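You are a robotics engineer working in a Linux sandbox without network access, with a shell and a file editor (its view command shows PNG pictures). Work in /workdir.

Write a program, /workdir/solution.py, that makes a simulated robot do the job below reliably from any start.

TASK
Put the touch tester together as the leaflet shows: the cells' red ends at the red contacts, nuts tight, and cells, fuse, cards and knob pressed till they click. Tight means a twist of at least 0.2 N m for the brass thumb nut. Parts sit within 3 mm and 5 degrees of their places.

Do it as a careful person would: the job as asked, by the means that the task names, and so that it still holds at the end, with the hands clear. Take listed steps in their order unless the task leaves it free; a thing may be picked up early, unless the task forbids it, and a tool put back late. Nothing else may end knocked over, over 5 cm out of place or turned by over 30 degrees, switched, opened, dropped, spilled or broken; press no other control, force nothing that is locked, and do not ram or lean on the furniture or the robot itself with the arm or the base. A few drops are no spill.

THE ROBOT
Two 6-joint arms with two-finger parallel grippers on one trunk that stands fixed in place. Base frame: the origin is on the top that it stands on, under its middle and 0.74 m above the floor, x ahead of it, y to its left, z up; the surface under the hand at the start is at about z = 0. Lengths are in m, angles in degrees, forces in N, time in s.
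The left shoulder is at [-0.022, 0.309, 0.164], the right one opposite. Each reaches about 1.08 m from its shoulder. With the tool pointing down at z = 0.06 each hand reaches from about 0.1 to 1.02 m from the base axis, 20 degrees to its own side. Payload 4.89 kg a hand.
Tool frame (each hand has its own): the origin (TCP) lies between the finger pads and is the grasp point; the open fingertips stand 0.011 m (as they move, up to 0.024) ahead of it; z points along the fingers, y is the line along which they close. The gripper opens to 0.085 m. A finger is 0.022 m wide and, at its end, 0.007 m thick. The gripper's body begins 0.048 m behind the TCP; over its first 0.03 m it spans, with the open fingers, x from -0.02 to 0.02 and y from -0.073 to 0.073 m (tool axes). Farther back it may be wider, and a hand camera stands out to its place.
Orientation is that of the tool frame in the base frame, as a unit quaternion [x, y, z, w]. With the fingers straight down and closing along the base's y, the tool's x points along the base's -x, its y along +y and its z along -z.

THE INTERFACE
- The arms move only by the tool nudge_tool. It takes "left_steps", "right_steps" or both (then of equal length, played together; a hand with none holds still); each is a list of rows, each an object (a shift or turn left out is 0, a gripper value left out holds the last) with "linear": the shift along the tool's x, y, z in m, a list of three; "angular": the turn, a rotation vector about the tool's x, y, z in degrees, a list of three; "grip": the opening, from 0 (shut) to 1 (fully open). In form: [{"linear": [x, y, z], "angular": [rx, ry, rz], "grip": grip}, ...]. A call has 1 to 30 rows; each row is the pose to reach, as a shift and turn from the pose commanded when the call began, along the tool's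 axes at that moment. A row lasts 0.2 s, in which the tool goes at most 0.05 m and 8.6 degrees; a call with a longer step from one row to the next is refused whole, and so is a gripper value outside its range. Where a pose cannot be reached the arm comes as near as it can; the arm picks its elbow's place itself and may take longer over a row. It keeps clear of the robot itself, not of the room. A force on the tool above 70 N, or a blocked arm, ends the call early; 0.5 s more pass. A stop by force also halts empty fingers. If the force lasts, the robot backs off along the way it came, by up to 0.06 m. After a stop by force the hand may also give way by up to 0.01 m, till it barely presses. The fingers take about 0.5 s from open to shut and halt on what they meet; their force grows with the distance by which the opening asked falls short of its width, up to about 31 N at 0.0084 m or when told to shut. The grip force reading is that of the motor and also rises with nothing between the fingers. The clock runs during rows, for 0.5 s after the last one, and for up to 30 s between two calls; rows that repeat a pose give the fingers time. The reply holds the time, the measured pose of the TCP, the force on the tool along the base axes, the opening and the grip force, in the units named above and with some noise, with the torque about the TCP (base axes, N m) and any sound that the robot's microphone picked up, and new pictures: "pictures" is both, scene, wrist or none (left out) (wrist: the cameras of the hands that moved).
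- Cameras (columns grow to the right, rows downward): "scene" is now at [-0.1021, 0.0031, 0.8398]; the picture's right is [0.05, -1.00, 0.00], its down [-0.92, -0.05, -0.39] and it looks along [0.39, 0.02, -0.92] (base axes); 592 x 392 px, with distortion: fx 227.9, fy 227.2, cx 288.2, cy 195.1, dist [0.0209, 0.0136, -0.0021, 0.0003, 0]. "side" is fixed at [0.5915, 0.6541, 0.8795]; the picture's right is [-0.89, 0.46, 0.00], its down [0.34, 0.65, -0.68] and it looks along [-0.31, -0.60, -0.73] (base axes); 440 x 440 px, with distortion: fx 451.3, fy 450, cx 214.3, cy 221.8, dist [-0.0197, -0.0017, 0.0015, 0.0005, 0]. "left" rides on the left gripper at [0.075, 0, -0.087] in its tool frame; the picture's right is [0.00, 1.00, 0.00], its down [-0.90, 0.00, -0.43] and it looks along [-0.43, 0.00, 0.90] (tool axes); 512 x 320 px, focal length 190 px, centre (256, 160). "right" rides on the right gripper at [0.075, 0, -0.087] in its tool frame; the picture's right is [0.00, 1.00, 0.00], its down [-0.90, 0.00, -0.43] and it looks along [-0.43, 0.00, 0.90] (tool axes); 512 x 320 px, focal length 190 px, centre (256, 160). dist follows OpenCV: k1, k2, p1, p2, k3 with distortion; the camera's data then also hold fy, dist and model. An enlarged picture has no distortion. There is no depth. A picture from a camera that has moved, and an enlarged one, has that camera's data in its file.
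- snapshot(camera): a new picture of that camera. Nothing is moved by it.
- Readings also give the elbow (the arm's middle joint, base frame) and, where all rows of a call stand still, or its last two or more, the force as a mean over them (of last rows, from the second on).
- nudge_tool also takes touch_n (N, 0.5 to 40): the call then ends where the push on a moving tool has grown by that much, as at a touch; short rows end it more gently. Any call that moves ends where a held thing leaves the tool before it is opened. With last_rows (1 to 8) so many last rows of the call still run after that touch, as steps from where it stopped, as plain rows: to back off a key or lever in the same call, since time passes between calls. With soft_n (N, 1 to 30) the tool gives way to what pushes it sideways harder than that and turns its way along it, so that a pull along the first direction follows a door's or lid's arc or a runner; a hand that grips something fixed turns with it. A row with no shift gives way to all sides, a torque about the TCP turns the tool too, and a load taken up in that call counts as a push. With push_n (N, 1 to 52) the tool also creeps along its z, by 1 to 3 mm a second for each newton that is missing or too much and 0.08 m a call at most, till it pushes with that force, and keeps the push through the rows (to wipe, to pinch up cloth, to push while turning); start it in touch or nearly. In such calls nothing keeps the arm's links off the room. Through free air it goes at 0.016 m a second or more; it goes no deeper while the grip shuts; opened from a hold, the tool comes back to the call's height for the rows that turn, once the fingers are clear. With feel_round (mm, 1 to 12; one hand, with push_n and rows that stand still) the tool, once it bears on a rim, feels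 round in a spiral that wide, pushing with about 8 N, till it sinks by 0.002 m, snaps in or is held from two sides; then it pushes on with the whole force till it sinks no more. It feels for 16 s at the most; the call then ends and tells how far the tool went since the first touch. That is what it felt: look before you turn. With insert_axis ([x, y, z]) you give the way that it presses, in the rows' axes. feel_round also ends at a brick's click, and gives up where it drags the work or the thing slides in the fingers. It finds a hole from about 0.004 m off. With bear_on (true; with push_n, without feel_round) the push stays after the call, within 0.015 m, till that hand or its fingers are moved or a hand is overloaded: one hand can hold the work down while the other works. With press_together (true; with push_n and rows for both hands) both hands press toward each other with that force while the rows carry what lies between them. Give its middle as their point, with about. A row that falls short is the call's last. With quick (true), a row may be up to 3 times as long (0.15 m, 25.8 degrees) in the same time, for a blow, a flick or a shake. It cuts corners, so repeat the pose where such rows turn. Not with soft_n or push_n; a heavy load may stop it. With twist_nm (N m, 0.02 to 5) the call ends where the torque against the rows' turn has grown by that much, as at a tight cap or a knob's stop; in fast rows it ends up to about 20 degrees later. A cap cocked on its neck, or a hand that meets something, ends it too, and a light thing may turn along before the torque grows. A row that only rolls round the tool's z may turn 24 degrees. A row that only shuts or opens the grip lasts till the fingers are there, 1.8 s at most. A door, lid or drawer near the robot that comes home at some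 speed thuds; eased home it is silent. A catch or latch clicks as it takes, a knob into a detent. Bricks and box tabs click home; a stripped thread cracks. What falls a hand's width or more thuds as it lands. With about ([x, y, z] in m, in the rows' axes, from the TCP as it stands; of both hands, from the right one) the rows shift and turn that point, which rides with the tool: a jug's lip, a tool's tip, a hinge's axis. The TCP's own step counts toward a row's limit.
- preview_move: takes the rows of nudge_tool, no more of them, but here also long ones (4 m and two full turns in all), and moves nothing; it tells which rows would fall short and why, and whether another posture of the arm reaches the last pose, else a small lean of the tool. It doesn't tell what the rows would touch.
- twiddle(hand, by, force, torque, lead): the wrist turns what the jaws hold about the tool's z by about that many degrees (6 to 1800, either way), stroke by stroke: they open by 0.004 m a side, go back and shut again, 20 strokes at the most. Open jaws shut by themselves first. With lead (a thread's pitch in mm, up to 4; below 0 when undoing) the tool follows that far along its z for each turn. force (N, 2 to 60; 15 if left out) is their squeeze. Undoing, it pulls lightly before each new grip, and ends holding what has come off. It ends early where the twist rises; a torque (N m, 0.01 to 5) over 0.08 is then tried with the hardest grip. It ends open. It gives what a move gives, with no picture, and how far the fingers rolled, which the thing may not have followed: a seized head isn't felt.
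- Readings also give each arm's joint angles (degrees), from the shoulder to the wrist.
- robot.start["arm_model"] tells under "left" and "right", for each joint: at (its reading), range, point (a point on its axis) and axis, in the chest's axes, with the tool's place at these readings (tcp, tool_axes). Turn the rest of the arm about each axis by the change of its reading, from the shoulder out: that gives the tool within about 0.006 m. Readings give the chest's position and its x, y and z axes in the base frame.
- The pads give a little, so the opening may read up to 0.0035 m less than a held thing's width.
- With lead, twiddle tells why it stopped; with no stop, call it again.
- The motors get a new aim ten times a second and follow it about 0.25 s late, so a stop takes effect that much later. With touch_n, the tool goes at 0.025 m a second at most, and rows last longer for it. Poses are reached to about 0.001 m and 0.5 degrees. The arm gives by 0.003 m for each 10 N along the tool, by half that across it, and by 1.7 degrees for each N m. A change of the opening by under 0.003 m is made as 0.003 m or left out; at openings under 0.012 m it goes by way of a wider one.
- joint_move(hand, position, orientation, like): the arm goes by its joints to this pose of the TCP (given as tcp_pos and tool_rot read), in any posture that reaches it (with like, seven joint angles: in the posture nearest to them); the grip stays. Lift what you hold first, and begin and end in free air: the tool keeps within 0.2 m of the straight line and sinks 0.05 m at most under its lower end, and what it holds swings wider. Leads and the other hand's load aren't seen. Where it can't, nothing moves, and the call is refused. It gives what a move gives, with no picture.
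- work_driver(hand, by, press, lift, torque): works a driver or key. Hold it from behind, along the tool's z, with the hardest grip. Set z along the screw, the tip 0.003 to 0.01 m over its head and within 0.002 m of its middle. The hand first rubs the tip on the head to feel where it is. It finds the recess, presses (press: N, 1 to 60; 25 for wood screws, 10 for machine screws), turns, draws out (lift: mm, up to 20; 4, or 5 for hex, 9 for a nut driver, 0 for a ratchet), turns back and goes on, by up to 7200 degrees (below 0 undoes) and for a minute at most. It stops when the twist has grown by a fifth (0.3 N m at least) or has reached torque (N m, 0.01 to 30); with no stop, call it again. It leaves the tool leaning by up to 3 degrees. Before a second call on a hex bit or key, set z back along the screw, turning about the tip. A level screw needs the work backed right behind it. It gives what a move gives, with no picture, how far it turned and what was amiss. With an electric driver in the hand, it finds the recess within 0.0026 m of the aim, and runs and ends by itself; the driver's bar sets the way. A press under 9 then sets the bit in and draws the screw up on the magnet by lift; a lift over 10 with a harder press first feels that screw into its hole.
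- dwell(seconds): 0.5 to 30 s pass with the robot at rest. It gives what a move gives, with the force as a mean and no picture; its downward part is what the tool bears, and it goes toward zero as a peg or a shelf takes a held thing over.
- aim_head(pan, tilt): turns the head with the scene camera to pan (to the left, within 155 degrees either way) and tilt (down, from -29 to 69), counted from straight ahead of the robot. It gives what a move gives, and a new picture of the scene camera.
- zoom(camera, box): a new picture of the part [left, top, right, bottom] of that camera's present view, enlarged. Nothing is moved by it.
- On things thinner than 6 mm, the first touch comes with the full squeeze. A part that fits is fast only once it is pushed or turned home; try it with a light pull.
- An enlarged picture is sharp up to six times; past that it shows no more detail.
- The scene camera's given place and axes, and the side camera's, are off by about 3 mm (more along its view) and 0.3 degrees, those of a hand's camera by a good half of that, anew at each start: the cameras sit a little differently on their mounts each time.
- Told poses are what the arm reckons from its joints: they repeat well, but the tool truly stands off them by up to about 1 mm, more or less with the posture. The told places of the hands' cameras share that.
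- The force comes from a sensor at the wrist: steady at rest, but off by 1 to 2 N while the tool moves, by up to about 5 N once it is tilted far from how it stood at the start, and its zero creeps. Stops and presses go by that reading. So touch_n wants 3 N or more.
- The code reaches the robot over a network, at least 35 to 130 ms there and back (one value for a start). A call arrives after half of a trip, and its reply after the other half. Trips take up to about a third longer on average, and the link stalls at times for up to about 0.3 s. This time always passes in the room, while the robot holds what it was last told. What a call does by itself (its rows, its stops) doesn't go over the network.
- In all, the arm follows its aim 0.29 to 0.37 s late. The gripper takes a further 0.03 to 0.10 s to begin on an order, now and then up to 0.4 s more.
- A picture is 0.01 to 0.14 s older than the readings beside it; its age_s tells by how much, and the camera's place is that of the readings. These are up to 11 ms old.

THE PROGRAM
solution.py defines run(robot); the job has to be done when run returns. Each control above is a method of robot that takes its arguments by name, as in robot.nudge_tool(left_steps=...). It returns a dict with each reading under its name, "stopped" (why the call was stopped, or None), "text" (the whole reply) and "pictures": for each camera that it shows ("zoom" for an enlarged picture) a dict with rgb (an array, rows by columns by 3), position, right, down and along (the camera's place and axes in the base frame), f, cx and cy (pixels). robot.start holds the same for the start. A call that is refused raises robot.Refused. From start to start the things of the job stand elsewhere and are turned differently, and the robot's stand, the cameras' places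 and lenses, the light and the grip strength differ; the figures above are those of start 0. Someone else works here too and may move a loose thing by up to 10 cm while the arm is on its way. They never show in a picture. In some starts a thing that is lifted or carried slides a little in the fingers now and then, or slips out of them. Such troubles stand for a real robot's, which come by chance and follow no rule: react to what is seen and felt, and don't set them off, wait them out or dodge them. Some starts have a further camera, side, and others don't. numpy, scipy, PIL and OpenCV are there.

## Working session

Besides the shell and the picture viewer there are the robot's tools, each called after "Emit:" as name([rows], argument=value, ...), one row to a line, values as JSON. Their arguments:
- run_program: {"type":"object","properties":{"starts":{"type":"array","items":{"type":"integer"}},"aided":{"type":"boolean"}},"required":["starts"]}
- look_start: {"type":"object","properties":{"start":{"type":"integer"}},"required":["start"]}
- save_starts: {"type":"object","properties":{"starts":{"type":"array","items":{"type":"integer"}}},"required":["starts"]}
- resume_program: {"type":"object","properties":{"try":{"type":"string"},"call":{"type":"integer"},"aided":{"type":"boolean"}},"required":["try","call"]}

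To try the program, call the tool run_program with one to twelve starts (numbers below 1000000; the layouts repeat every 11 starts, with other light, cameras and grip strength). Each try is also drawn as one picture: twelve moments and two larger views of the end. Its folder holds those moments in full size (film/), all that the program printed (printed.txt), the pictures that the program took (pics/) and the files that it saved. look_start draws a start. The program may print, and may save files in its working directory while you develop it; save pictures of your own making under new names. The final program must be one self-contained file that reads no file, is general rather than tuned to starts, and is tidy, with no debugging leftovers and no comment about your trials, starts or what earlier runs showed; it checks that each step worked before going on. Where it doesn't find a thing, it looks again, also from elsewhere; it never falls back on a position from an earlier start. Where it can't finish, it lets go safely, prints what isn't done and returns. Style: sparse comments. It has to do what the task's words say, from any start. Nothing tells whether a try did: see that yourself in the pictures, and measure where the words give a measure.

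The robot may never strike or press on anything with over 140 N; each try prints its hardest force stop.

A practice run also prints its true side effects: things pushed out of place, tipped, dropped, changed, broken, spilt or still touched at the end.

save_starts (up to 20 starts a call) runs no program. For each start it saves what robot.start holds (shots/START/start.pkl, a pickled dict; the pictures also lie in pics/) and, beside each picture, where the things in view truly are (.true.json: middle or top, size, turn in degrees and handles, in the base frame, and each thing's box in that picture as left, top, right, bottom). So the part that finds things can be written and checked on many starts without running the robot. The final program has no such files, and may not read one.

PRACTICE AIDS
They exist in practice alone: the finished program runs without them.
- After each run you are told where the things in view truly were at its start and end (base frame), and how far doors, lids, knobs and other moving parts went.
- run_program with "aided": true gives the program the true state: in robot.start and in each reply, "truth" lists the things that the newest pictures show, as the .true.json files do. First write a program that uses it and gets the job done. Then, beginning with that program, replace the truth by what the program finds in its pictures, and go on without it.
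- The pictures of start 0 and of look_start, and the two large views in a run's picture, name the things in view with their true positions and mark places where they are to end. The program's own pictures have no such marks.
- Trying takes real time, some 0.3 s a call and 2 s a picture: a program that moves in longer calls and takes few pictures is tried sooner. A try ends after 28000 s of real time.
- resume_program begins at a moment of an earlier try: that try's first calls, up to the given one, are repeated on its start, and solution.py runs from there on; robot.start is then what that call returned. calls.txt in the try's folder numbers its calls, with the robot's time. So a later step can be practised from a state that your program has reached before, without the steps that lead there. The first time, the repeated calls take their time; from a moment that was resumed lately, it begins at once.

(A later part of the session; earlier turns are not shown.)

Emit:
run_program(starts=[44,45,46,47,48,49,50,51,52,53,54], aided=true)

```text
start 44: the program ran to its end; ended at 3248 s after 1802 calls; force stops 0; side effects: none; picture: runs/032_start44/film.png
truly, at the start (base frame, m): touch tester chassis middle [0.29, -0.072, 0.026], turned 2.0 degrees; main board middle [0.388, -0.285, 0.018], turned 83.0 degrees; tester cover middle [0.19, 0.16, 0.014], turned -80.0 degrees; cell middle [0.349, -0.478, 0.009], turned 29.0 degrees; cell middle [0.434, -0.414, 0.009], turned 166.0 degrees; fuse middle [0.158, -0.266, 0.01], turned -22.0 degrees; brass thumb nut middle [0.171, 0.34, 0.007], turned 112.0 degrees; brass thumb nut middle [0.262, 0.338, 0.007], turned 140.0 degrees; round knob middle [0.218, 0.45, 0.008], turned -176.0 degrees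; red model card middle [0.308, -0.242, 0.026], turned -90.0 degrees; blue model card middle [0.308, -0.338, 0.026], turned -90.0 degrees; yellow model card middle [0.308, -0.306, 0.026], turned -90.0 degrees; white model card middle [0.308, -0.211, 0.026], turned -90.0 degrees; tester leaflet middle [0.583, -0.031, 0.133], turned -81.0 degrees; sealed ampelvo carton middle [0.611, 0.26, 0.051], turned -91.0 degrees; sealed cragfil carton middle [0.617, -0.485, 0.052], turned -92.0 degrees
truly, at the end (base frame, m): touch tester chassis middle [0.29, -0.071, 0.026], turned 2.0 degrees; main board middle [0.288, -0.042, 0.034], turned 2.0 degrees; tester cover middle [0.29, -0.071, 0.05], turned 2.0 degrees; cell middle [0.239, -0.125, 0.021], turned 2.0 degrees; cell middle [0.223, -0.149, 0.017], turned -2.0 degrees; brass thumb nut middle [0.202, -0.095, 0.046], turned 58.0 degrees; brass thumb nut middle [0.378, -0.088, 0.046], turned 73.0 degrees; round knob middle [0.348, -0.04, 0.049], turned 119.0 degrees; red model card middle [0.23, -0.056, 0.052], turned 2.0 degrees; blue model card middle [0.266, -0.043, 0.041], turned 2.0 degrees; yellow model card middle [0.293, -0.019, 0.043], turned -72.0 degrees; white model card middle [0.322, -0.041, 0.041], turned 2.0 degrees; sealed ampelvo carton middle [0.615, 0.515, 0.051], turned -90.0 degrees; sealed cragfil carton middle [0.617, -0.485, 0.052], turned -92.0 degrees; sealed cragfil carton middle [0.623, -0.61, 0.052], turned -88.0 degrees; cell rest middle [0.253, -0.425, 0.007], turned -90.0 degrees
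left 0 setbacks 49 real 4373 ['Stopped SKIP', 'Stopped SKIP', 'Stopped SKIP', 'Stopped SKIP']

start 45: the program ran to its end; ended at 2076 s after 1276 calls; force stops 0; side effects: none; picture: runs/032_start45/film.png
truly, at the start (base frame, m): touch tester chassis middle [0.218, 0.006, 0.026], turned -18.0 degrees; main board middle [0.04, -0.215, 0.028], turned -3.0 degrees; tester cover middle [0.219, 0.249, 0.014], turned -88.0 degrees; cell middle [0.288, -0.458, 0.009], turned -126.0 degrees; cell middle [0.345, -0.406, 0.009], turned 40.0 degrees; fuse middle [0.362, -0.248, 0.003], turned 127.0 degrees; brass thumb nut middle [0.289, 0.418, 0.007], turned -91.0 degrees; brass thumb nut middle [0.24, 0.515, 0.007], turned -4.0 degrees; round knob middle [0.349, 0.426, 0.008], turned -157.0 degrees; red model card middle [0.247, -0.183, 0.026], turned -87.0 degrees; blue model card middle [0.252, -0.279, 0.026], turned -87.0 degrees; yellow model card middle [0.25, -0.247, 0.026], turned -87.0 degrees; white model card middle [0.246, -0.152, 0.026], turned -87.0 degrees; sealed cragfil carton middle [0.567, -0.435, 0.052], turned -93.0 degrees; sealed cragfil carton middle [0.573, -0.56, 0.052], turned -88.0 degrees; sealed cragfil carton middle [0.571, -0.305, 0.052], turned -89.0 degrees
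truly, at the end (base frame, m): touch tester chassis middle [0.216, 0.006, 0.026], turned -19.0 degrees; tester cover middle [0.216, 0.006, 0.05], turned -19.0 degrees; cell middle [0.248, -0.06, 0.021], turned -19.0 degrees; cell middle [0.15, -0.026, 0.021], turned -19.0 degrees; fuse middle [0.199, -0.043, 0.021], turned 160.0 degrees; brass thumb nut middle [0.293, -0.041, 0.046], turned -85.0 degrees; brass thumb nut middle [0.127, 0.016, 0.046], turned -111.0 degrees; round knob middle [0.283, 0.015, 0.049], turned 152.0 degrees; red model card middle [0.179, 0.051, 0.041], turned -19.0 degrees; blue model card middle [0.206, 0.042, 0.041], turned -20.0 degrees; yellow model card middle [0.232, 0.032, 0.041], turned -19.0 degrees; white model card middle [0.259, 0.023, 0.041], turned -19.0 degrees; sealed ampelvo carton middle [0.565, 0.565, 0.051], turned -90.0 degrees; sealed cragfil carton middle [0.573, -0.56, 0.052], turned -88.0 degrees; sealed ampelvo carton middle [0.569, 0.44, 0.051], turned -88.0 degrees; sealed cragfil carton middle [0.567, -0.435, 0.052], turned -93.0 degrees
left 0 setbacks 17 real 2265 []

start 46: the program ran to its end; ended at 2829 s after 1638 calls; force stops 0; side effects: none; picture: runs/032_start46/film.png
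truly, at the start (base frame, m): touch tester chassis middle [0.308, 0.058, 0.026], turned -82.0 degrees; main board middle [0.083, -0.174, 0.026], turned -84.0 degrees; tester cover middle [0.309, 0.31, 0.014], turned -7.0 degrees; cell middle [0.16, -0.343, 0.009], turned 65.0 degrees; cell middle [0.254, -0.208, 0.009], turned 116.0 degrees; fuse middle [0.293, -0.132, 0.003], turned -85.0 degrees; brass thumb nut middle [0.355, 0.555, 0.007], turned 74.0 degrees; brass thumb nut middle [0.376, 0.473, 0.007], turned 126.0 degrees; round knob middle [0.199, 0.441, 0.008], turned -107.0 degrees; red model card middle [0.387, -0.147, 0.026], turned -82.0 degrees; blue model card middle [0.401, -0.242, 0.026], turned -82.0 degrees; yellow model card middle [0.396, -0.21, 0.026], turned -82.0 degrees; white model card middle [0.382, -0.116, 0.026], turned -82.0 degrees; sealed cragfil carton middle [0.621, -0.255, 0.052], turned -89.0 degrees; sealed cragfil carton middle [0.617, -0.385, 0.052], turned -93.0 degrees; sealed ampelvo carton middle [0.611, 0.36, 0.051], turned -92.0 degrees
truly, at the end (base frame, m): 
left 0 setbacks 41 real 3314 ['Stopped SKIP', 'Stopped SKIP']

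start 47: the program ran to its end; ended at 2057 s after 1205 calls; force stops 0; side effects: none; picture: runs/032_start47/film.png
truly, at the start (base frame, m): touch tester chassis middle [0.3, 0.01, 0.026], turned -91.0 degrees; main board middle [0.111, -0.165, 0.018], turned -88.0 degrees; tester cover middle [0.329, 0.267, 0.014], turned -13.0 degrees; cell middle [0.323, -0.445, 0.011], turned -66.0 degrees; fuse middle [0.434, -0.132, 0.003], turned 59.0 degrees; brass thumb nut middle [0.062, 0.19, 0.007], turned 105.0 degrees; brass thumb nut middle [0.22, 0.449, 0.007], turned 23.0 degrees; round knob middle [0.116, 0.317, 0.008], turned 15.0 degrees; red model card middle [0.322, -0.204, 0.026], turned -88.0 degrees; blue model card middle [0.326, -0.3, 0.026], turned -88.0 degrees; yellow model card middle [0.324, -0.268, 0.026], turned -88.0 degrees; white model card middle [0.32, -0.173, 0.026], turned -88.0 degrees; sealed cragfil carton middle [0.617, -0.435, 0.052], turned -92.0 degrees; sealed cragfil carton middle [0.623, -0.56, 0.052], turned -88.0 degrees; tester leaflet middle [0.574, -0.006, 0.133], turned -89.0 degrees; sealed cragfil carton middle [0.621, -0.305, 0.052], turned -89.0 degrees
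truly, at the end (base frame, m): touch tester chassis middle [0.298, 0.012, 0.026], turned -91.0 degrees; main board middle [0.328, 0.011, 0.034], turned -91.0 degrees; tester cover middle [0.298, 0.012, 0.05], turned -91.0 degrees; fuse middle [0.246, 0.013, 0.021], turned -91.0 degrees; brass thumb nut middle [0.28, 0.1, 0.046], turned 135.0 degrees; brass thumb nut middle [0.276, -0.076, 0.046], turned -47.0 degrees; round knob middle [0.327, -0.049, 0.049], turned 14.0 degrees; red model card middle [0.329, 0.061, 0.041], turned -91.0 degrees; blue model card middle [0.329, 0.034, 0.041], turned -91.0 degrees; yellow model card middle [0.328, 0.006, 0.041], turned -91.0 degrees; white model card middle [0.328, -0.022, 0.041], turned -91.0 degrees; sealed ampelvo carton middle [0.615, 0.565, 0.051], turned -90.0 degrees; cell rest middle [0.362, -0.388, 0.007], turned -81.0 degrees; sealed cragfil carton middle [0.623, -0.56, 0.052], turned -88.0 degrees; sealed ampelvo carton middle [0.619, 0.44, 0.051], turned -88.0 degrees; sealed cragfil carton middle [0.617, -0.435, 0.052], turned -92.0 degrees
left 0 setbacks 16 real 2469 []

start 48: the program ran to its end; ended at 2935 s after 1875 calls; force stops 0; side effects: none; picture: runs/032_start48/film.png
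truly, at the start (base frame, m): touch tester chassis middle [0.306, -0.057, 0.026], turned 178.0 degrees; main board middle [0.068, -0.134, 0.028], turned -146.0 degrees; tester cover middle [0.198, 0.223, 0.014], turned -171.0 degrees; cell middle [0.303, -0.42, 0.013], turned -3.0 degrees; cell middle [0.402, -0.4, 0.009], turned 12.0 degrees; fuse middle [0.358, -0.265, 0.003], turned -152.0 degrees; brass thumb nut middle [0.194, 0.394, 0.007], turned -33.0 degrees; brass thumb nut middle [0.319, 0.423, 0.007], turned -95.0 degrees; round knob middle [0.403, 0.342, 0.008], turned 100.0 degrees; red model card middle [0.3, -0.245, 0.026], turned -94.0 degrees; blue model card middle [0.294, -0.34, 0.026], turned -94.0 degrees; yellow model card middle [0.296, -0.308, 0.026], turned -94.0 degrees; white model card middle [0.302, -0.214, 0.026], turned -94.0 degrees; sealed cragfil carton middle [0.617, -0.485, 0.052], turned -92.0 degrees; tester leaflet middle [0.592, -0.062, 0.133], turned -84.0 degrees; sealed cragfil carton middle [0.621, -0.355, 0.052], turned -89.0 degrees
truly, at the end (base frame, m): touch tester chassis middle [0.306, -0.056, 0.026], turned 177.0 degrees; main board middle [0.304, -0.086, 0.034], turned 177.0 degrees; tester cover middle [0.306, -0.056, 0.05], turned 177.0 degrees; cell middle [0.256, -0.002, 0.021], turned 177.0 degrees; cell middle [0.36, -0.007, 0.021], turned 177.0 degrees; fuse middle [0.308, -0.004, 0.021], turned -3.0 degrees; brass thumb nut middle [0.395, -0.041, 0.046], turned -74.0 degrees; brass thumb nut middle [0.219, -0.032, 0.046], turned -64.0 degrees; round knob middle [0.29, -0.115, 0.05], turned -110.0 degrees; red model card middle [0.354, -0.088, 0.041], turned -4.0 degrees; blue model card middle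 [0.438, -0.15, 0.004], turned -138.0 degrees; yellow model card middle [0.299, -0.086, 0.041], turned -3.0 degrees; white model card middle [0.245, -0.099, 0.049], turned -105.0 degrees; sealed ampelvo carton middle [0.615, 0.515, 0.051], turned -90.0 degrees; sealed cragfil carton middle [0.617, -0.485, 0.052], turned -92.0 degrees; cell rest middle [0.287, -0.417, 0.007], turned -96.0 degrees
left 0 setbacks 53 real 3311 ['Stopped SKIP', 'Stopped SKIP', 'Stopped SKIP']

start 49: the program ran to its end; ended at 1978 s after 1077 calls; force stops 0; side effects: none; picture: runs/032_start49/film.png
truly, at the start (base frame, m): touch tester chassis middle [0.175, -0.152, 0.026], turned -168.0 degrees; main board middle [0.199, -0.512, 0.031], turned 4.0 degrees; tester cover middle [0.244, 0.132, 0.014], turned -102.0 degrees; cell middle [0.231, -0.612, 0.009], turned 132.0 degrees; cell middle [0.336, -0.578, 0.009], turned 18.0 degrees; fuse middle [0.347, -0.464, 0.003], turned -13.0 degrees; brass thumb nut middle [0.071, 0.237, 0.007], turned 60.0 degrees; brass thumb nut middle [0.32, 0.313, 0.007], turned 165.0 degrees; round knob middle [0.383, 0.223, 0.008], turned 109.0 degrees; red model card middle [0.362, -0.235, 0.026], turned -88.0 degrees; blue model card middle [0.365, -0.331, 0.026], turned -88.0 degrees; yellow model card middle [0.364, -0.299, 0.026], turned -88.0 degrees; white model card middle [0.36, -0.204, 0.026], turned -88.0 degrees; tester leaflet middle [0.531, -0.146, 0.133], turned -88.0 degrees; cell rest middle [0.207, -0.525, 0.007], turned -101.0 degrees; slotted card holder middle [0.363, -0.268, 0.009], turned -88.0 degrees
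truly, at the end (base frame, m): touch tester chassis middle [0.174, -0.154, 0.026], turned -166.0 degrees; main board middle [0.181, -0.183, 0.034], turned -166.0 degrees; tester cover middle [0.173, -0.153, 0.05], turned -166.0 degrees; cell middle [0.111, -0.116, 0.021], turned -166.0 degrees; cell middle [0.212, -0.091, 0.021], turned -166.0 degrees; fuse middle [0.162, -0.103, 0.021], turned -166.0 degrees; brass thumb nut middle [0.255, -0.114, 0.046], turned 56.0 degrees; brass thumb nut middle [0.084, -0.155, 0.046], turned 57.0 degrees; round knob middle [0.122, -0.197, 0.049], turned 84.0 degrees; red model card middle [0.23, -0.171, 0.041], turned 14.0 degrees; blue model card middle [0.202, -0.178, 0.041], turned 14.0 degrees; yellow model card middle [0.175, -0.184, 0.041], turned 14.0 degrees; white model card middle [0.148, -0.191, 0.041], turned 14.0 degrees; sealed cragfil carton middle [0.617, -0.585, 0.052], turned -92.0 degrees; sealed cragfil carton middle [0.621, -0.455, 0.052], turned -89.0 degrees; sealed ampelvo carton middle [0.615, 0.415, 0.051], turned -90.0 degrees
left 0 setbacks 8 real 2294 []

start 50: the program ran to its end; ended at 2049 s after 1394 calls; force stops 0; side effects: none; picture: runs/032_start50/film.png
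truly, at the start (base frame, m): touch tester chassis middle [0.296, -0.053, 0.026], turned -100.0 degrees; main board middle [0.087, -0.216, 0.031], turned -170.0 degrees; tester cover middle [0.329, 0.231, 0.014], turned 90.0 degrees; cell middle [0.355, -0.543, 0.009], turned -104.0 degrees; cell middle [0.428, -0.395, 0.009], turned 78.0 degrees; fuse middle [0.385, -0.245, 0.003], turned 77.0 degrees; brass thumb nut middle [0.096, 0.298, 0.007], turned 39.0 degrees; brass thumb nut middle [0.173, 0.187, 0.007], turned -100.0 degrees; round knob middle [0.192, 0.453, 0.008], turned 48.0 degrees; red model card middle [0.308, -0.242, 0.026], turned -90.0 degrees; blue model card middle [0.308, -0.338, 0.026], turned -90.0 degrees; yellow model card middle [0.308, -0.306, 0.026], turned -90.0 degrees; white model card middle [0.308, -0.211, 0.026], turned -90.0 degrees; tester leaflet middle [0.588, -0.051, 0.133], turned -87.0 degrees; sealed cragfil carton middle [0.617, -0.485, 0.052], turned -92.0 degrees; sealed cragfil carton middle [0.621, -0.355, 0.052], turned -89.0 degrees
truly, at the end (base frame, m): touch tester chassis middle [0.296, -0.053, 0.026], turned -100.0 degrees; main board middle [0.325, -0.058, 0.034], turned -100.0 degrees; tester cover middle [0.295, -0.053, 0.05], turned -100.0 degrees; cell middle [0.254, 0.008, 0.021], turned -100.0 degrees; cell middle [0.235, -0.095, 0.021], turned -100.0 degrees; fuse middle [0.244, -0.043, 0.021], turned 79.0 degrees; brass thumb nut middle [0.26, -0.136, 0.046], turned 30.0 degrees; brass thumb nut middle [0.292, 0.037, 0.046], turned -118.0 degrees; round knob middle [0.314, -0.117, 0.049], turned -4.0 degrees; red model card middle [0.334, -0.009, 0.041], turned -100.0 degrees; blue model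 card middle [0.329, -0.037, 0.041], turned -100.0 degrees; yellow model card middle [0.367, -0.043, 0.043], turned -118.0 degrees; white model card middle [0.319, -0.092, 0.041], turned -100.0 degrees; sealed ampelvo carton middle [0.615, 0.515, 0.051], turned -90.0 degrees; sealed cragfil carton middle [0.617, -0.485, 0.052], turned -92.0 degrees; sealed cragfil carton middle [0.623, -0.61, 0.052], turned -88.0 degrees
left 0 setbacks 14 real 2275 ['Stopped SKIP']

start 51: the program ran to its end; ended at 2545 s after 1518 calls; force stops 0; side effects: none; picture: runs/032_start51/film.png
truly, at the start (base frame, m): touch tester chassis middle [0.22, 0.141, 0.026], turned -84.0 degrees; main board middle [0.124, -0.093, 0.025], turned -174.0 degrees; tester cover middle [0.297, 0.407, 0.014], turned 77.0 degrees; cell middle [0.11, -0.201, 0.009], turned 25.0 degrees; cell middle [0.249, -0.305, 0.009], turned -34.0 degrees; fuse middle [0.247, -0.076, 0.008], turned 0.0 degrees; brass thumb nut middle [0.257, 0.572, 0.007], turned 31.0 degrees; brass thumb nut middle [0.339, 0.57, 0.007], turned -79.0 degrees; round knob middle [0.382, 0.62, 0.008], turned 126.0 degrees; red model card middle [0.373, 0.02, 0.026], turned -90.0 degrees; blue model card middle [0.372, -0.076, 0.026], turned -90.0 degrees; yellow model card middle [0.372, -0.044, 0.026], turned -90.0 degrees; white model card middle [0.373, 0.051, 0.026], turned -90.0 degrees; tester leaflet middle [0.531, 0.162, 0.133], turned -87.0 degrees; slotted card holder middle [0.372, -0.013, 0.009], turned -90.0 degrees; sealed cragfil carton middle [0.621, -0.155, 0.052], turned -89.0 degrees
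truly, at the end (base frame, m): touch tester chassis middle [0.218, 0.142, 0.026], turned -84.0 degrees; main board middle [0.248, 0.146, 0.034], turned -84.0 degrees; tester cover middle [0.218, 0.143, 0.05], turned -84.0 degrees; cell middle [0.172, 0.085, 0.021], turned -84.0 degrees; cell middle [0.161, 0.188, 0.021], turned -84.0 degrees; fuse middle [0.166, 0.137, 0.021], turned 96.0 degrees; brass thumb nut middle [0.208, 0.053, 0.046], turned -103.0 degrees; brass thumb nut middle [0.189, 0.228, 0.046], turned 168.0 degrees; round knob middle [0.254, 0.086, 0.049], turned -5.0 degrees; red model card middle [0.331, 0.197, 0.004], turned -73.0 degrees; blue model card middle [0.245, 0.168, 0.041], turned -84.0 degrees; yellow model card middle [0.248, 0.14, 0.041], turned -83.0 degrees; white model card middle [0.251, 0.112, 0.041], turned 96.0 degrees; sealed ampelvo carton middle [0.611, 0.46, 0.051], turned -92.0 degrees; sealed ampelvo carton middle [0.619, 0.59, 0.051], turned -88.0 degrees; sealed cragfil carton middle [0.623, -0.41, 0.052], turned -88.0 degrees
left 0 setbacks 35 real 2853 ['Stopped SKIP']

start 52: the program ran to its end; ended at 1841 s after 1246 calls; force stops 0; side effects: none; picture: runs/032_start52/film.png
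truly, at the start (base frame, m): touch tester chassis middle [0.229, 0.039, 0.026], turned -10.0 degrees; main board middle [0.096, -0.174, 0.02], turned 118.0 degrees; tester cover middle [0.234, 0.28, 0.014], turned -94.0 degrees; cell middle [0.401, -0.417, 0.009], turned -133.0 degrees; cell middle [0.416, -0.243, 0.009], turned 23.0 degrees; fuse middle [0.383, -0.155, 0.003], turned -159.0 degrees; brass thumb nut middle [0.01, 0.276, 0.007], turned 50.0 degrees; brass thumb nut middle [0.243, 0.55, 0.007], turned -168.0 degrees; round knob middle [0.161, 0.482, 0.008], turned 78.0 degrees; red model card middle [0.308, -0.142, 0.026], turned -90.0 degrees; blue model card middle [0.308, -0.238, 0.026], turned -90.0 degrees; yellow model card middle [0.308, -0.206, 0.026], turned -90.0 degrees; white model card middle [0.308, -0.111, 0.026], turned -90.0 degrees; sealed cragfil carton middle [0.617, -0.385, 0.052], turned -92.0 degrees; tester leaflet middle [0.56, 0.04, 0.133], turned -78.0 degrees; sealed cragfil carton middle [0.623, -0.51, 0.052], turned -88.0 degrees
truly, at the end (base frame, m): touch tester chassis middle [0.229, 0.041, 0.026], turned -11.0 degrees; main board middle [0.235, 0.07, 0.034], turned -11.0 degrees; tester cover middle [0.229, 0.041, 0.05], turned -11.0 degrees; cell middle [0.168, 0.0, 0.021], turned -11.0 degrees; cell middle [0.27, -0.02, 0.021], turned -11.0 degrees; fuse middle [0.219, -0.01, 0.021], turned -10.0 degrees; brass thumb nut middle [0.139, 0.038, 0.046], turned 89.0 degrees; brass thumb nut middle [0.311, 0.004, 0.046], turned 74.0 degrees; round knob middle [0.047, 0.551, 0.011], turned 62.0 degrees; red model card middle [0.185, 0.08, 0.041], turned -12.0 degrees; blue model card middle [0.213, 0.074,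 0.041], turned -11.0 degrees; yellow model card middle [0.305, -0.152, 0.022], turned -154.0 degrees; white model card middle [0.268, 0.063, 0.041], turned -11.0 degrees; sealed ampelvo carton middle [0.619, 0.49, 0.051], turned -88.0 degrees; sealed cragfil carton middle [0.623, -0.51, 0.052], turned -88.0 degrees; sealed ampelvo carton middle [0.615, 0.615, 0.051], turned -90.0 degrees
left 0 setbacks 27 real 2011 ['Stopped SKIP', 'Stopped SKIP']

start 53: the program ran to its end; ended at 2285 s after 1410 calls; force stops 0; side effects: none; picture: runs/032_start53/film.png
truly, at the start (base frame, m): touch tester chassis middle [0.257, 0.155, 0.026], turned 81.0 degrees; main board middle [0.142, -0.101, 0.026], turned -10.0 degrees; tester cover middle [0.247, 0.406, 0.014], turned -96.0 degrees; cell middle [0.126, -0.243, 0.013], turned -18.0 degrees; cell middle [0.47, -0.149, 0.009], turned 165.0 degrees; fuse middle [0.378, -0.039, 0.003], turned 79.0 degrees; brass thumb nut middle [0.217, 0.6, 0.007], turned -49.0 degrees; brass thumb nut middle [0.465, 0.462, 0.007], turned -16.0 degrees; round knob middle [0.323, 0.587, 0.008], turned -56.0 degrees; red model card middle [0.308, -0.038, 0.026], turned -84.0 degrees; blue model card middle [0.318, -0.134, 0.026], turned -84.0 degrees; yellow model card middle [0.315, -0.102, 0.026], turned -84.0 degrees; white model card middle [0.305, -0.007, 0.026], turned -84.0 degrees; sealed ampelvo carton middle [0.611, 0.46, 0.051], turned -92.0 degrees; sealed ampelvo carton middle [0.619, 0.59, 0.051], turned -88.0 degrees; tester leaflet middle [0.559, 0.165, 0.133], turned -94.0 degrees
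truly, at the end (base frame, m): touch tester chassis middle [0.256, 0.156, 0.026], turned 80.0 degrees; main board middle [0.227, 0.161, 0.034], turned 80.0 degrees; tester cover middle [0.257, 0.156, 0.05], turned 81.0 degrees; cell middle [0.299, 0.096, 0.021], turned 80.0 degrees; cell middle [0.316, 0.199, 0.021], turned 81.0 degrees; brass thumb nut middle [0.291, 0.24, 0.046], turned -165.0 degrees; brass thumb nut middle [0.261, 0.066, 0.046], turned -90.0 degrees; round knob middle [0.223, 0.215, 0.05], turned 156.0 degrees; red model card middle [0.218, 0.112, 0.041], turned -99.0 degrees; blue model card middle [0.253, 0.146, 0.043], turned -110.0 degrees; yellow model card middle [0.183, 0.146, 0.043], turned -180.0 degrees; white model card middle [0.232, 0.194, 0.041], turned -99.0 degrees; sealed ampelvo carton middle [0.611, 0.46, 0.051], turned -92.0 degrees; sealed ampelvo carton middle [0.619, 0.59, 0.051], turned -88.0 degrees; sealed cragfil carton middle [0.623, -0.41, 0.052], turned -88.0 degrees; sealed ampelvo carton middle [0.615, 0.715, 0.051], turned -90.0 degrees
left 0 setbacks 42 real 2777 ['Stopped SKIP', 'Stopped SKIP', 'Stopped SKIP']

start 54: the program ran to its end; ended at 2170 s after 1244 calls; force stops 0; side effects: none; picture: runs/032_start54/film.png
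truly, at the start (base frame, m): touch tester chassis middle [0.295, -0.161, 0.026], turned -94.0 degrees; main board middle [0.069, -0.584, 0.02], turned 84.0 degrees; tester cover middle [0.224, 0.131, 0.014], turned -110.0 degrees; cell middle [0.301, -0.588, 0.009], turned -41.0 degrees; cell middle [0.471, -0.497, 0.009], turned 83.0 degrees; fuse middle [0.386, -0.306, 0.003], turned -26.0 degrees; brass thumb nut middle [0.209, 0.341, 0.007], turned -160.0 degrees; brass thumb nut middle [0.46, 0.211, 0.007], turned -62.0 degrees; round knob middle [0.168, 0.292, 0.008], turned 54.0 degrees; red model card middle [0.304, -0.35, 0.026], turned -91.0 degrees; blue model card middle [0.303, -0.446, 0.026], turned -91.0 degrees; yellow model card middle [0.304, -0.414, 0.026], turned -91.0 degrees; white model card middle [0.304, -0.319, 0.026], turned -91.0 degrees; tester leaflet middle [0.553, -0.156, 0.133], turned -79.0 degrees; sealed cragfil carton middle [0.621, -0.455, 0.052], turned -89.0 degrees; sealed ampelvo carton middle [0.611, 0.16, 0.051], turned -92.0 degrees
truly, at the end (base frame, m): touch tester chassis middle [0.312, -0.134, 0.026], turned -93.0 degrees; main board middle [0.342, -0.136, 0.034], turned -93.0 degrees; tester cover middle [0.312, -0.134, 0.05], turned -93.0 degrees; cell middle [0.258, -0.183, 0.021], turned -93.0 degrees; fuse middle [0.261, -0.132, 0.021], turned -93.0 degrees; brass thumb nut middle [0.297, -0.045, 0.046], turned 146.0 degrees; brass thumb nut middle [0.288, -0.221, 0.046], turned 157.0 degrees; round knob middle [0.339, -0.196, 0.049], turned 54.0 degrees; red model card middle [0.454, -0.271, 0.004], turned -45.0 degrees; blue model card middle [0.344, -0.114, 0.041], turned 87.0 degrees; yellow model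 card middle [0.342, -0.142, 0.041], turned -93.0 degrees; white model card middle [0.341, -0.17, 0.041], turned -93.0 degrees; sealed cragfil carton middle [0.617, -0.585, 0.052], turned -93.0 degrees; sealed cragfil carton middle [0.621, -0.455, 0.052], turned -89.0 degrees; slotted card holder middle [0.304, -0.382, 0.009], turned -90.0 degrees; sealed ampelvo carton middle [0.615, 0.415, 0.051], turned -90.0 degrees
left 0 setbacks 30 real 2675 ['Stopped SKIP']
```

```bash
cd /workdir && wc -l src/* && ls runs | tail -30 && grep -H "SKIP\|FORCED" runs/032*/log.txt | cut -c1-220
```

```text
   325 src/a_geom.py
   147 src/b_parts.py
   100 src/b_partskinds.py
   403 src/c_arms.py
   388 src/d_sight.py
   151 src/e_job.py
   266 src/f_plan.py
   162 src/g_work.py
   316 src/h_job.py
  2258 total
030_start1
030_start10
030_start4
030_start5
030_start6
030_start7
030_start8
030_start9
031_start0
031_start10
031_start23
031_start24
031_start26
031_start28
031_start29
031_start31
031_start36
031_start5
031_start8
032_start44
032_start45
032_start46
032_start47
032_start48
032_start49
032_start50
032_start51
032_start52
032_start53
032_start54
runs/032_start44/log.txt:FORCED DROP board [ 342. -147.  120.]
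runs/032_start44/log.txt:FORCED DROP cell [ 208. -104.   98.]
runs/032_start44/log.txt:Stopped SKIP cell the cell could not be fitted [([241.0, -126.0, 21.0], 2.0, 5), ([225.0, -150.0, 17.0], -2.0, 135)]
runs/032_start44/log.txt:FORCED DROP fuse [ 233. -115.  124.]
runs/032_start44/log.txt:Stopped SKIP fuse the fuse could not be fitted [([321.0, -78.0, 11.0], -109.0, 90)]
runs/032_start44/log.txt:FORCED DROP cover [291. -62. 106.]
runs/032_start44/log.txt:FORCED DROP nut [220. 191. 121.]
runs/032_start44/log.txt:FORCED DROP nut [259. 318. 120.]
runs/032_start44/log.txt:FORCED DROP card [ 275. -171.  171.]
runs/032_start44/log.txt:FORCED DROP card [266. -42. 114.]
runs/032_start44/log.txt:FORCED DROP card [295. -40. 128.]
runs/032_start44/log.txt:Stopped SKIP yellow card the yellow card cannot be found [([293.0, -19.0, 43.0], -72.0, 90)]
runs/032_start44/log.txt:FORCED DROP card [323. -39.  95.]
runs/032_start44/log.txt:Stopped SKIP white card the white card cannot be found [([322.0, -40.0, 41.0], 2.0, 0)]
runs/032_start44/log.txt:FORCED DROP knob [353. -43. 100.]
runs/032_start45/log.txt:FORCED DROP board [233.  37.  98.]
runs/032_start45/log.txt:FORCED DROP cell [ 343. -261.  123.]
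runs/032_start45/log.txt:FORCED DROP cell [289. -38. 100.]
runs/032_start45/log.txt:FORCED DROP fuse [335. 147. 135.]
runs/032_start45/log.txt:FORCED DROP cover [ 180. -119.  104.]
runs/032_start45/log.txt:FORCED DROP nut [117. -33. 101.]
runs/032_start45/log.txt:FORCED DROP nut [296. -43.  85.]
runs/032_start45/log.txt:FORCED DROP card [159.  90. 131.]
runs/032_start45/log.txt:FORCED DROP knob [282.  15.  84.]
runs/032_start46/log.txt:FORCED DROP board [339.  59.  71.]
runs/032_start46/log.txt:FORCED DROP cell [271. -86. 119.]
runs/032_start46/log.txt:FORCED DROP cell [292.  33.  99.]
runs/032_start46/log.txt:FORCED DROP fuse [343.  96. 134.]
runs/032_start46/log.txt:Stopped SKIP fuse the fuse could not be fitted [([369.0, 150.0, 11.0], -174.0, 90)]
runs/032_start46/log.txt:FORCED DROP cover [326. 255. 120.]
runs/032_start46/log.txt:FORCED DROP nut [278. 142.  84.]
runs/032_start46/log.txt:FORCED DROP nut [302. -33.  93.]
runs/032_start46/log.txt:FORCED DROP card [368.  55. 132.]
runs/032_start46/log.txt:FORCED DROP knob [402.  20. 118.]
runs/032_start46/log.txt:Stopped SKIP knob the knob could not be fitted []
runs/032_start47/log.txt:FORCED DROP board [329.   7.  95.]
runs/032_start47/log.txt:FORCED DROP cell [249.  63.  69.]
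runs/032_start47/log.txt:FORCED DROP cell [ 255. -224.  120.]
runs/032_start47/log.txt:FORCED DROP fuse [ 397. -137.   90.]
runs/032_start47/log.txt:FORCED DROP cover [332. 187. 170.]
runs/032_start47/log.txt:FORCED DROP nut [151. 134. 119.]
runs/032_start47/log.txt:FORCED DROP nut [323. -41. 120.]
runs/032_start47/log.txt:FORCED DROP card [358.   1. 132.]
runs/032_start48/log.txt:FORCED DROP board [301. -87.  60.]
runs/032_start48/log.txt:FORCED DROP cell [ 391. -349.  120.]
runs/032_start48/log.txt:FORCED DROP cell [ 311. -228.  378.]
runs/032_start48/log.txt:FORCED DROP fuse [337. 166. 129.]
runs/032_start48/log.txt:FORCED DROP cover [314.  72. 104.]
runs/032_start48/log.txt:FORCED DROP nut [399. -46.  98.]
runs/032_start48/log.txt:FORCED DROP nut [314. 209. 119.]
runs/032_start48/log.txt:FORCED DROP card [ 337. -218.  138.]
runs/032_start48/log.txt:Stopped SKIP blue card the blue card could not be fitted [([438.0, -150.0, 4.0], -138.0, 90)]
runs/032_start48/log.txt:FORCED DROP card [271. -85. 101.]
runs/032_start48/log.txt:Stopped SKIP white card the white card cannot be found [([269.0, -99.0, 54.0], -5.0, 90)]
runs/032_start48/log.txt:FORCED DROP knob [286. -95. 108.]
runs/032_start48/log.txt:Stopped SKIP knob the knob could not be fitted [([290.0, -115.0, 50.0], -110.0, 89)]
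runs/032_start49/log.txt:FORCED DROP board [ 256. -492.  120.]
runs/032_start49/log.txt:FORCED DROP cell [ 248. -105.   99.]
runs/032_start49/log.txt:FORCED DROP cell [137. -74.  98.]
runs/032_start49/log.txt:FORCED DROP fuse [ 322. -274.  130.]
runs/032_start49/log.txt:FORCED DROP cover [285. 102. 218.]
runs/032_start49/log.txt:FORCED DROP nut [  73. -109.  101.]
runs/032_start49/log.txt:FORCED DROP card [ 202. -177.  113.]
runs/032_start50/log.txt:FORCED DROP board [317. -88. 100.]
runs/032_start50/log.txt:FORCED DROP cell [ 288. -230.  120.]
runs/032_start50/log.txt:FORCED DROP cell [ 419. -320.  120.]
runs/032_start50/log.txt:FORCED DROP fuse [ 323. -117.  126.]
runs/032_start50/log.txt:FORCED DROP cover [316. -58. 104.]
runs/032_start50/log.txt:FORCED DROP nut [296.  35.  98.]
runs/032_start50/log.txt:FORCED DROP nut [ 261. -136.   97.]
runs/032_start50/log.txt:FORCED DROP card [333.  -9. 108.]
runs/032_start50/log.txt:FORCED DROP card [360. -39. 132.]
runs/032_start50/log.txt:Stopped SKIP yellow card the yellow card cannot be found [([367.0, -43.0, 43.0], -118.0, 90)]
runs/032_start50/log.txt:FORCED DROP card [ 338. -147.  126.]
runs/032_start50/log.txt:FORCED DROP knob [280. 201. 119.]
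runs/032_start51/log.txt:FORCED DROP board [137. -50. 119.]
runs/032_start51/log.txt:FORCED DROP cell [391. -29. 201.]
runs/032_start51/log.txt:FORCED DROP cell [ 119. -112.  120.]
runs/032_start51/log.txt:FORCED DROP fuse [ 354. -120.  128.]
runs/032_start51/log.txt:FORCED DROP cover [299. 184. 170.]
runs/032_start51/log.txt:FORCED DROP nut [314. 467. 121.]
runs/032_start51/log.txt:FORCED DROP nut [281. 462. 120.]
runs/032_start51/log.txt:FORCED DROP card [305. 187. 144.]
runs/032_start51/log.txt:Stopped SKIP red card the red card could not be fitted [([331.0, 197.0, 4.0], -73.0, 90)]
runs/032_start51/log.txt:FORCED DROP card [280. 120. 132.]
runs/032_start51/log.txt:FORCED DROP knob [333. 308. 120.]
runs/032_start52/log.txt:FORCED DROP board [243.  66.  62.]
runs/032_start52/log.txt:FORCED DROP cell [ 221. -160.  120.]
runs/032_start52/log.txt:FORCED DROP cell [272. -22.  75.]
runs/032_start52/log.txt:FORCED DROP fuse [318. -78. 128.]
runs/032_start52/log.txt:FORCED DROP cover [248. 150. 120.]
runs/032_start52/log.txt:FORCED DROP nut [133. -13. 102.]
runs/032_start52/log.txt:FORCED DROP nut [356.   8. 102.]
runs/032_start52/log.txt:FORCED DROP card [ 315. -136.  136.]
runs/032_start52/log.txt:Stopped SKIP yellow card the yellow card cannot be found [([305.0, -152.0, 22.0], -173.0, 90)]
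runs/032_start52/log.txt:FORCED DROP knob [228. 453. 120.]
runs/032_start52/log.txt:Stopped SKIP knob the knob could not be fitted [([47.0, 551.0, 11.0], 62.0, 85)]
runs/032_start53/log.txt:FORCED DROP board [167. -18. 120.]
runs/032_start53/log.txt:FORCED DROP cell [301.  99.  78.]
runs/032_start53/log.txt:FORCED DROP cell [282. 174.  98.]
runs/032_start53/log.txt:FORCED DROP fuse [ 384. -205.  129.]
runs/032_start53/log.txt:FORCED DROP cover [399.  29. 470.]
runs/032_start53/log.txt:FORCED DROP nut [317. 202. 101.]
runs/032_start53/log.txt:FORCED DROP card [257. 167. 132.]
runs/032_start53/log.txt:Stopped SKIP blue card the blue card could not be fitted [([253.0, 146.0, 43.0], -176.0, 90)]
runs/032_start53/log.txt:FORCED DROP card [228. 167. 100.]
runs/032_start53/log.txt:Stopped SKIP yellow card the yellow card cannot be found [([183.0, 146.0, 43.0], -180.0, 90)]
runs/032_start53/log.txt:FORCED DROP knob [236. 221. 105.]
runs/032_start53/log.txt:Stopped SKIP knob the knob could not be fitted [([223.0, 215.0, 50.0], 156.0, 85)]
runs/032_start54/log.txt:FORCED DROP board [ 302. -557.  123.]
runs/032_start54/log.txt:FORCED DROP cell [ 275. -138.   98.]
runs/032_start54/log.txt:FORCED DROP cell [ 315. -316.  120.]
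runs/032_start54/log.txt:FORCED DROP fuse [ 390. -248.  117.]
runs/032_start54/log.txt:FORCED DROP cover [207.  68. 109.]
runs/032_start54/log.txt:FORCED DROP nut [280. 174. 120.]
runs/032_start54/log.txt:FORCED DROP nut [ 294. -209.  152.]
runs/032_start54/log.txt:FORCED DROP card [ 356. -262.  139.]
runs/032_start54/log.txt:Stopped SKIP red card the red card could not be fitted [([454.0, -271.0, 4.0], -45.0, 90)]
runs/032_start54/log.txt:FORCED DROP card [ 358. -112.  132.]
runs/032_start54/log.txt:FORCED DROP knob [ 367. -234.  112.]
```

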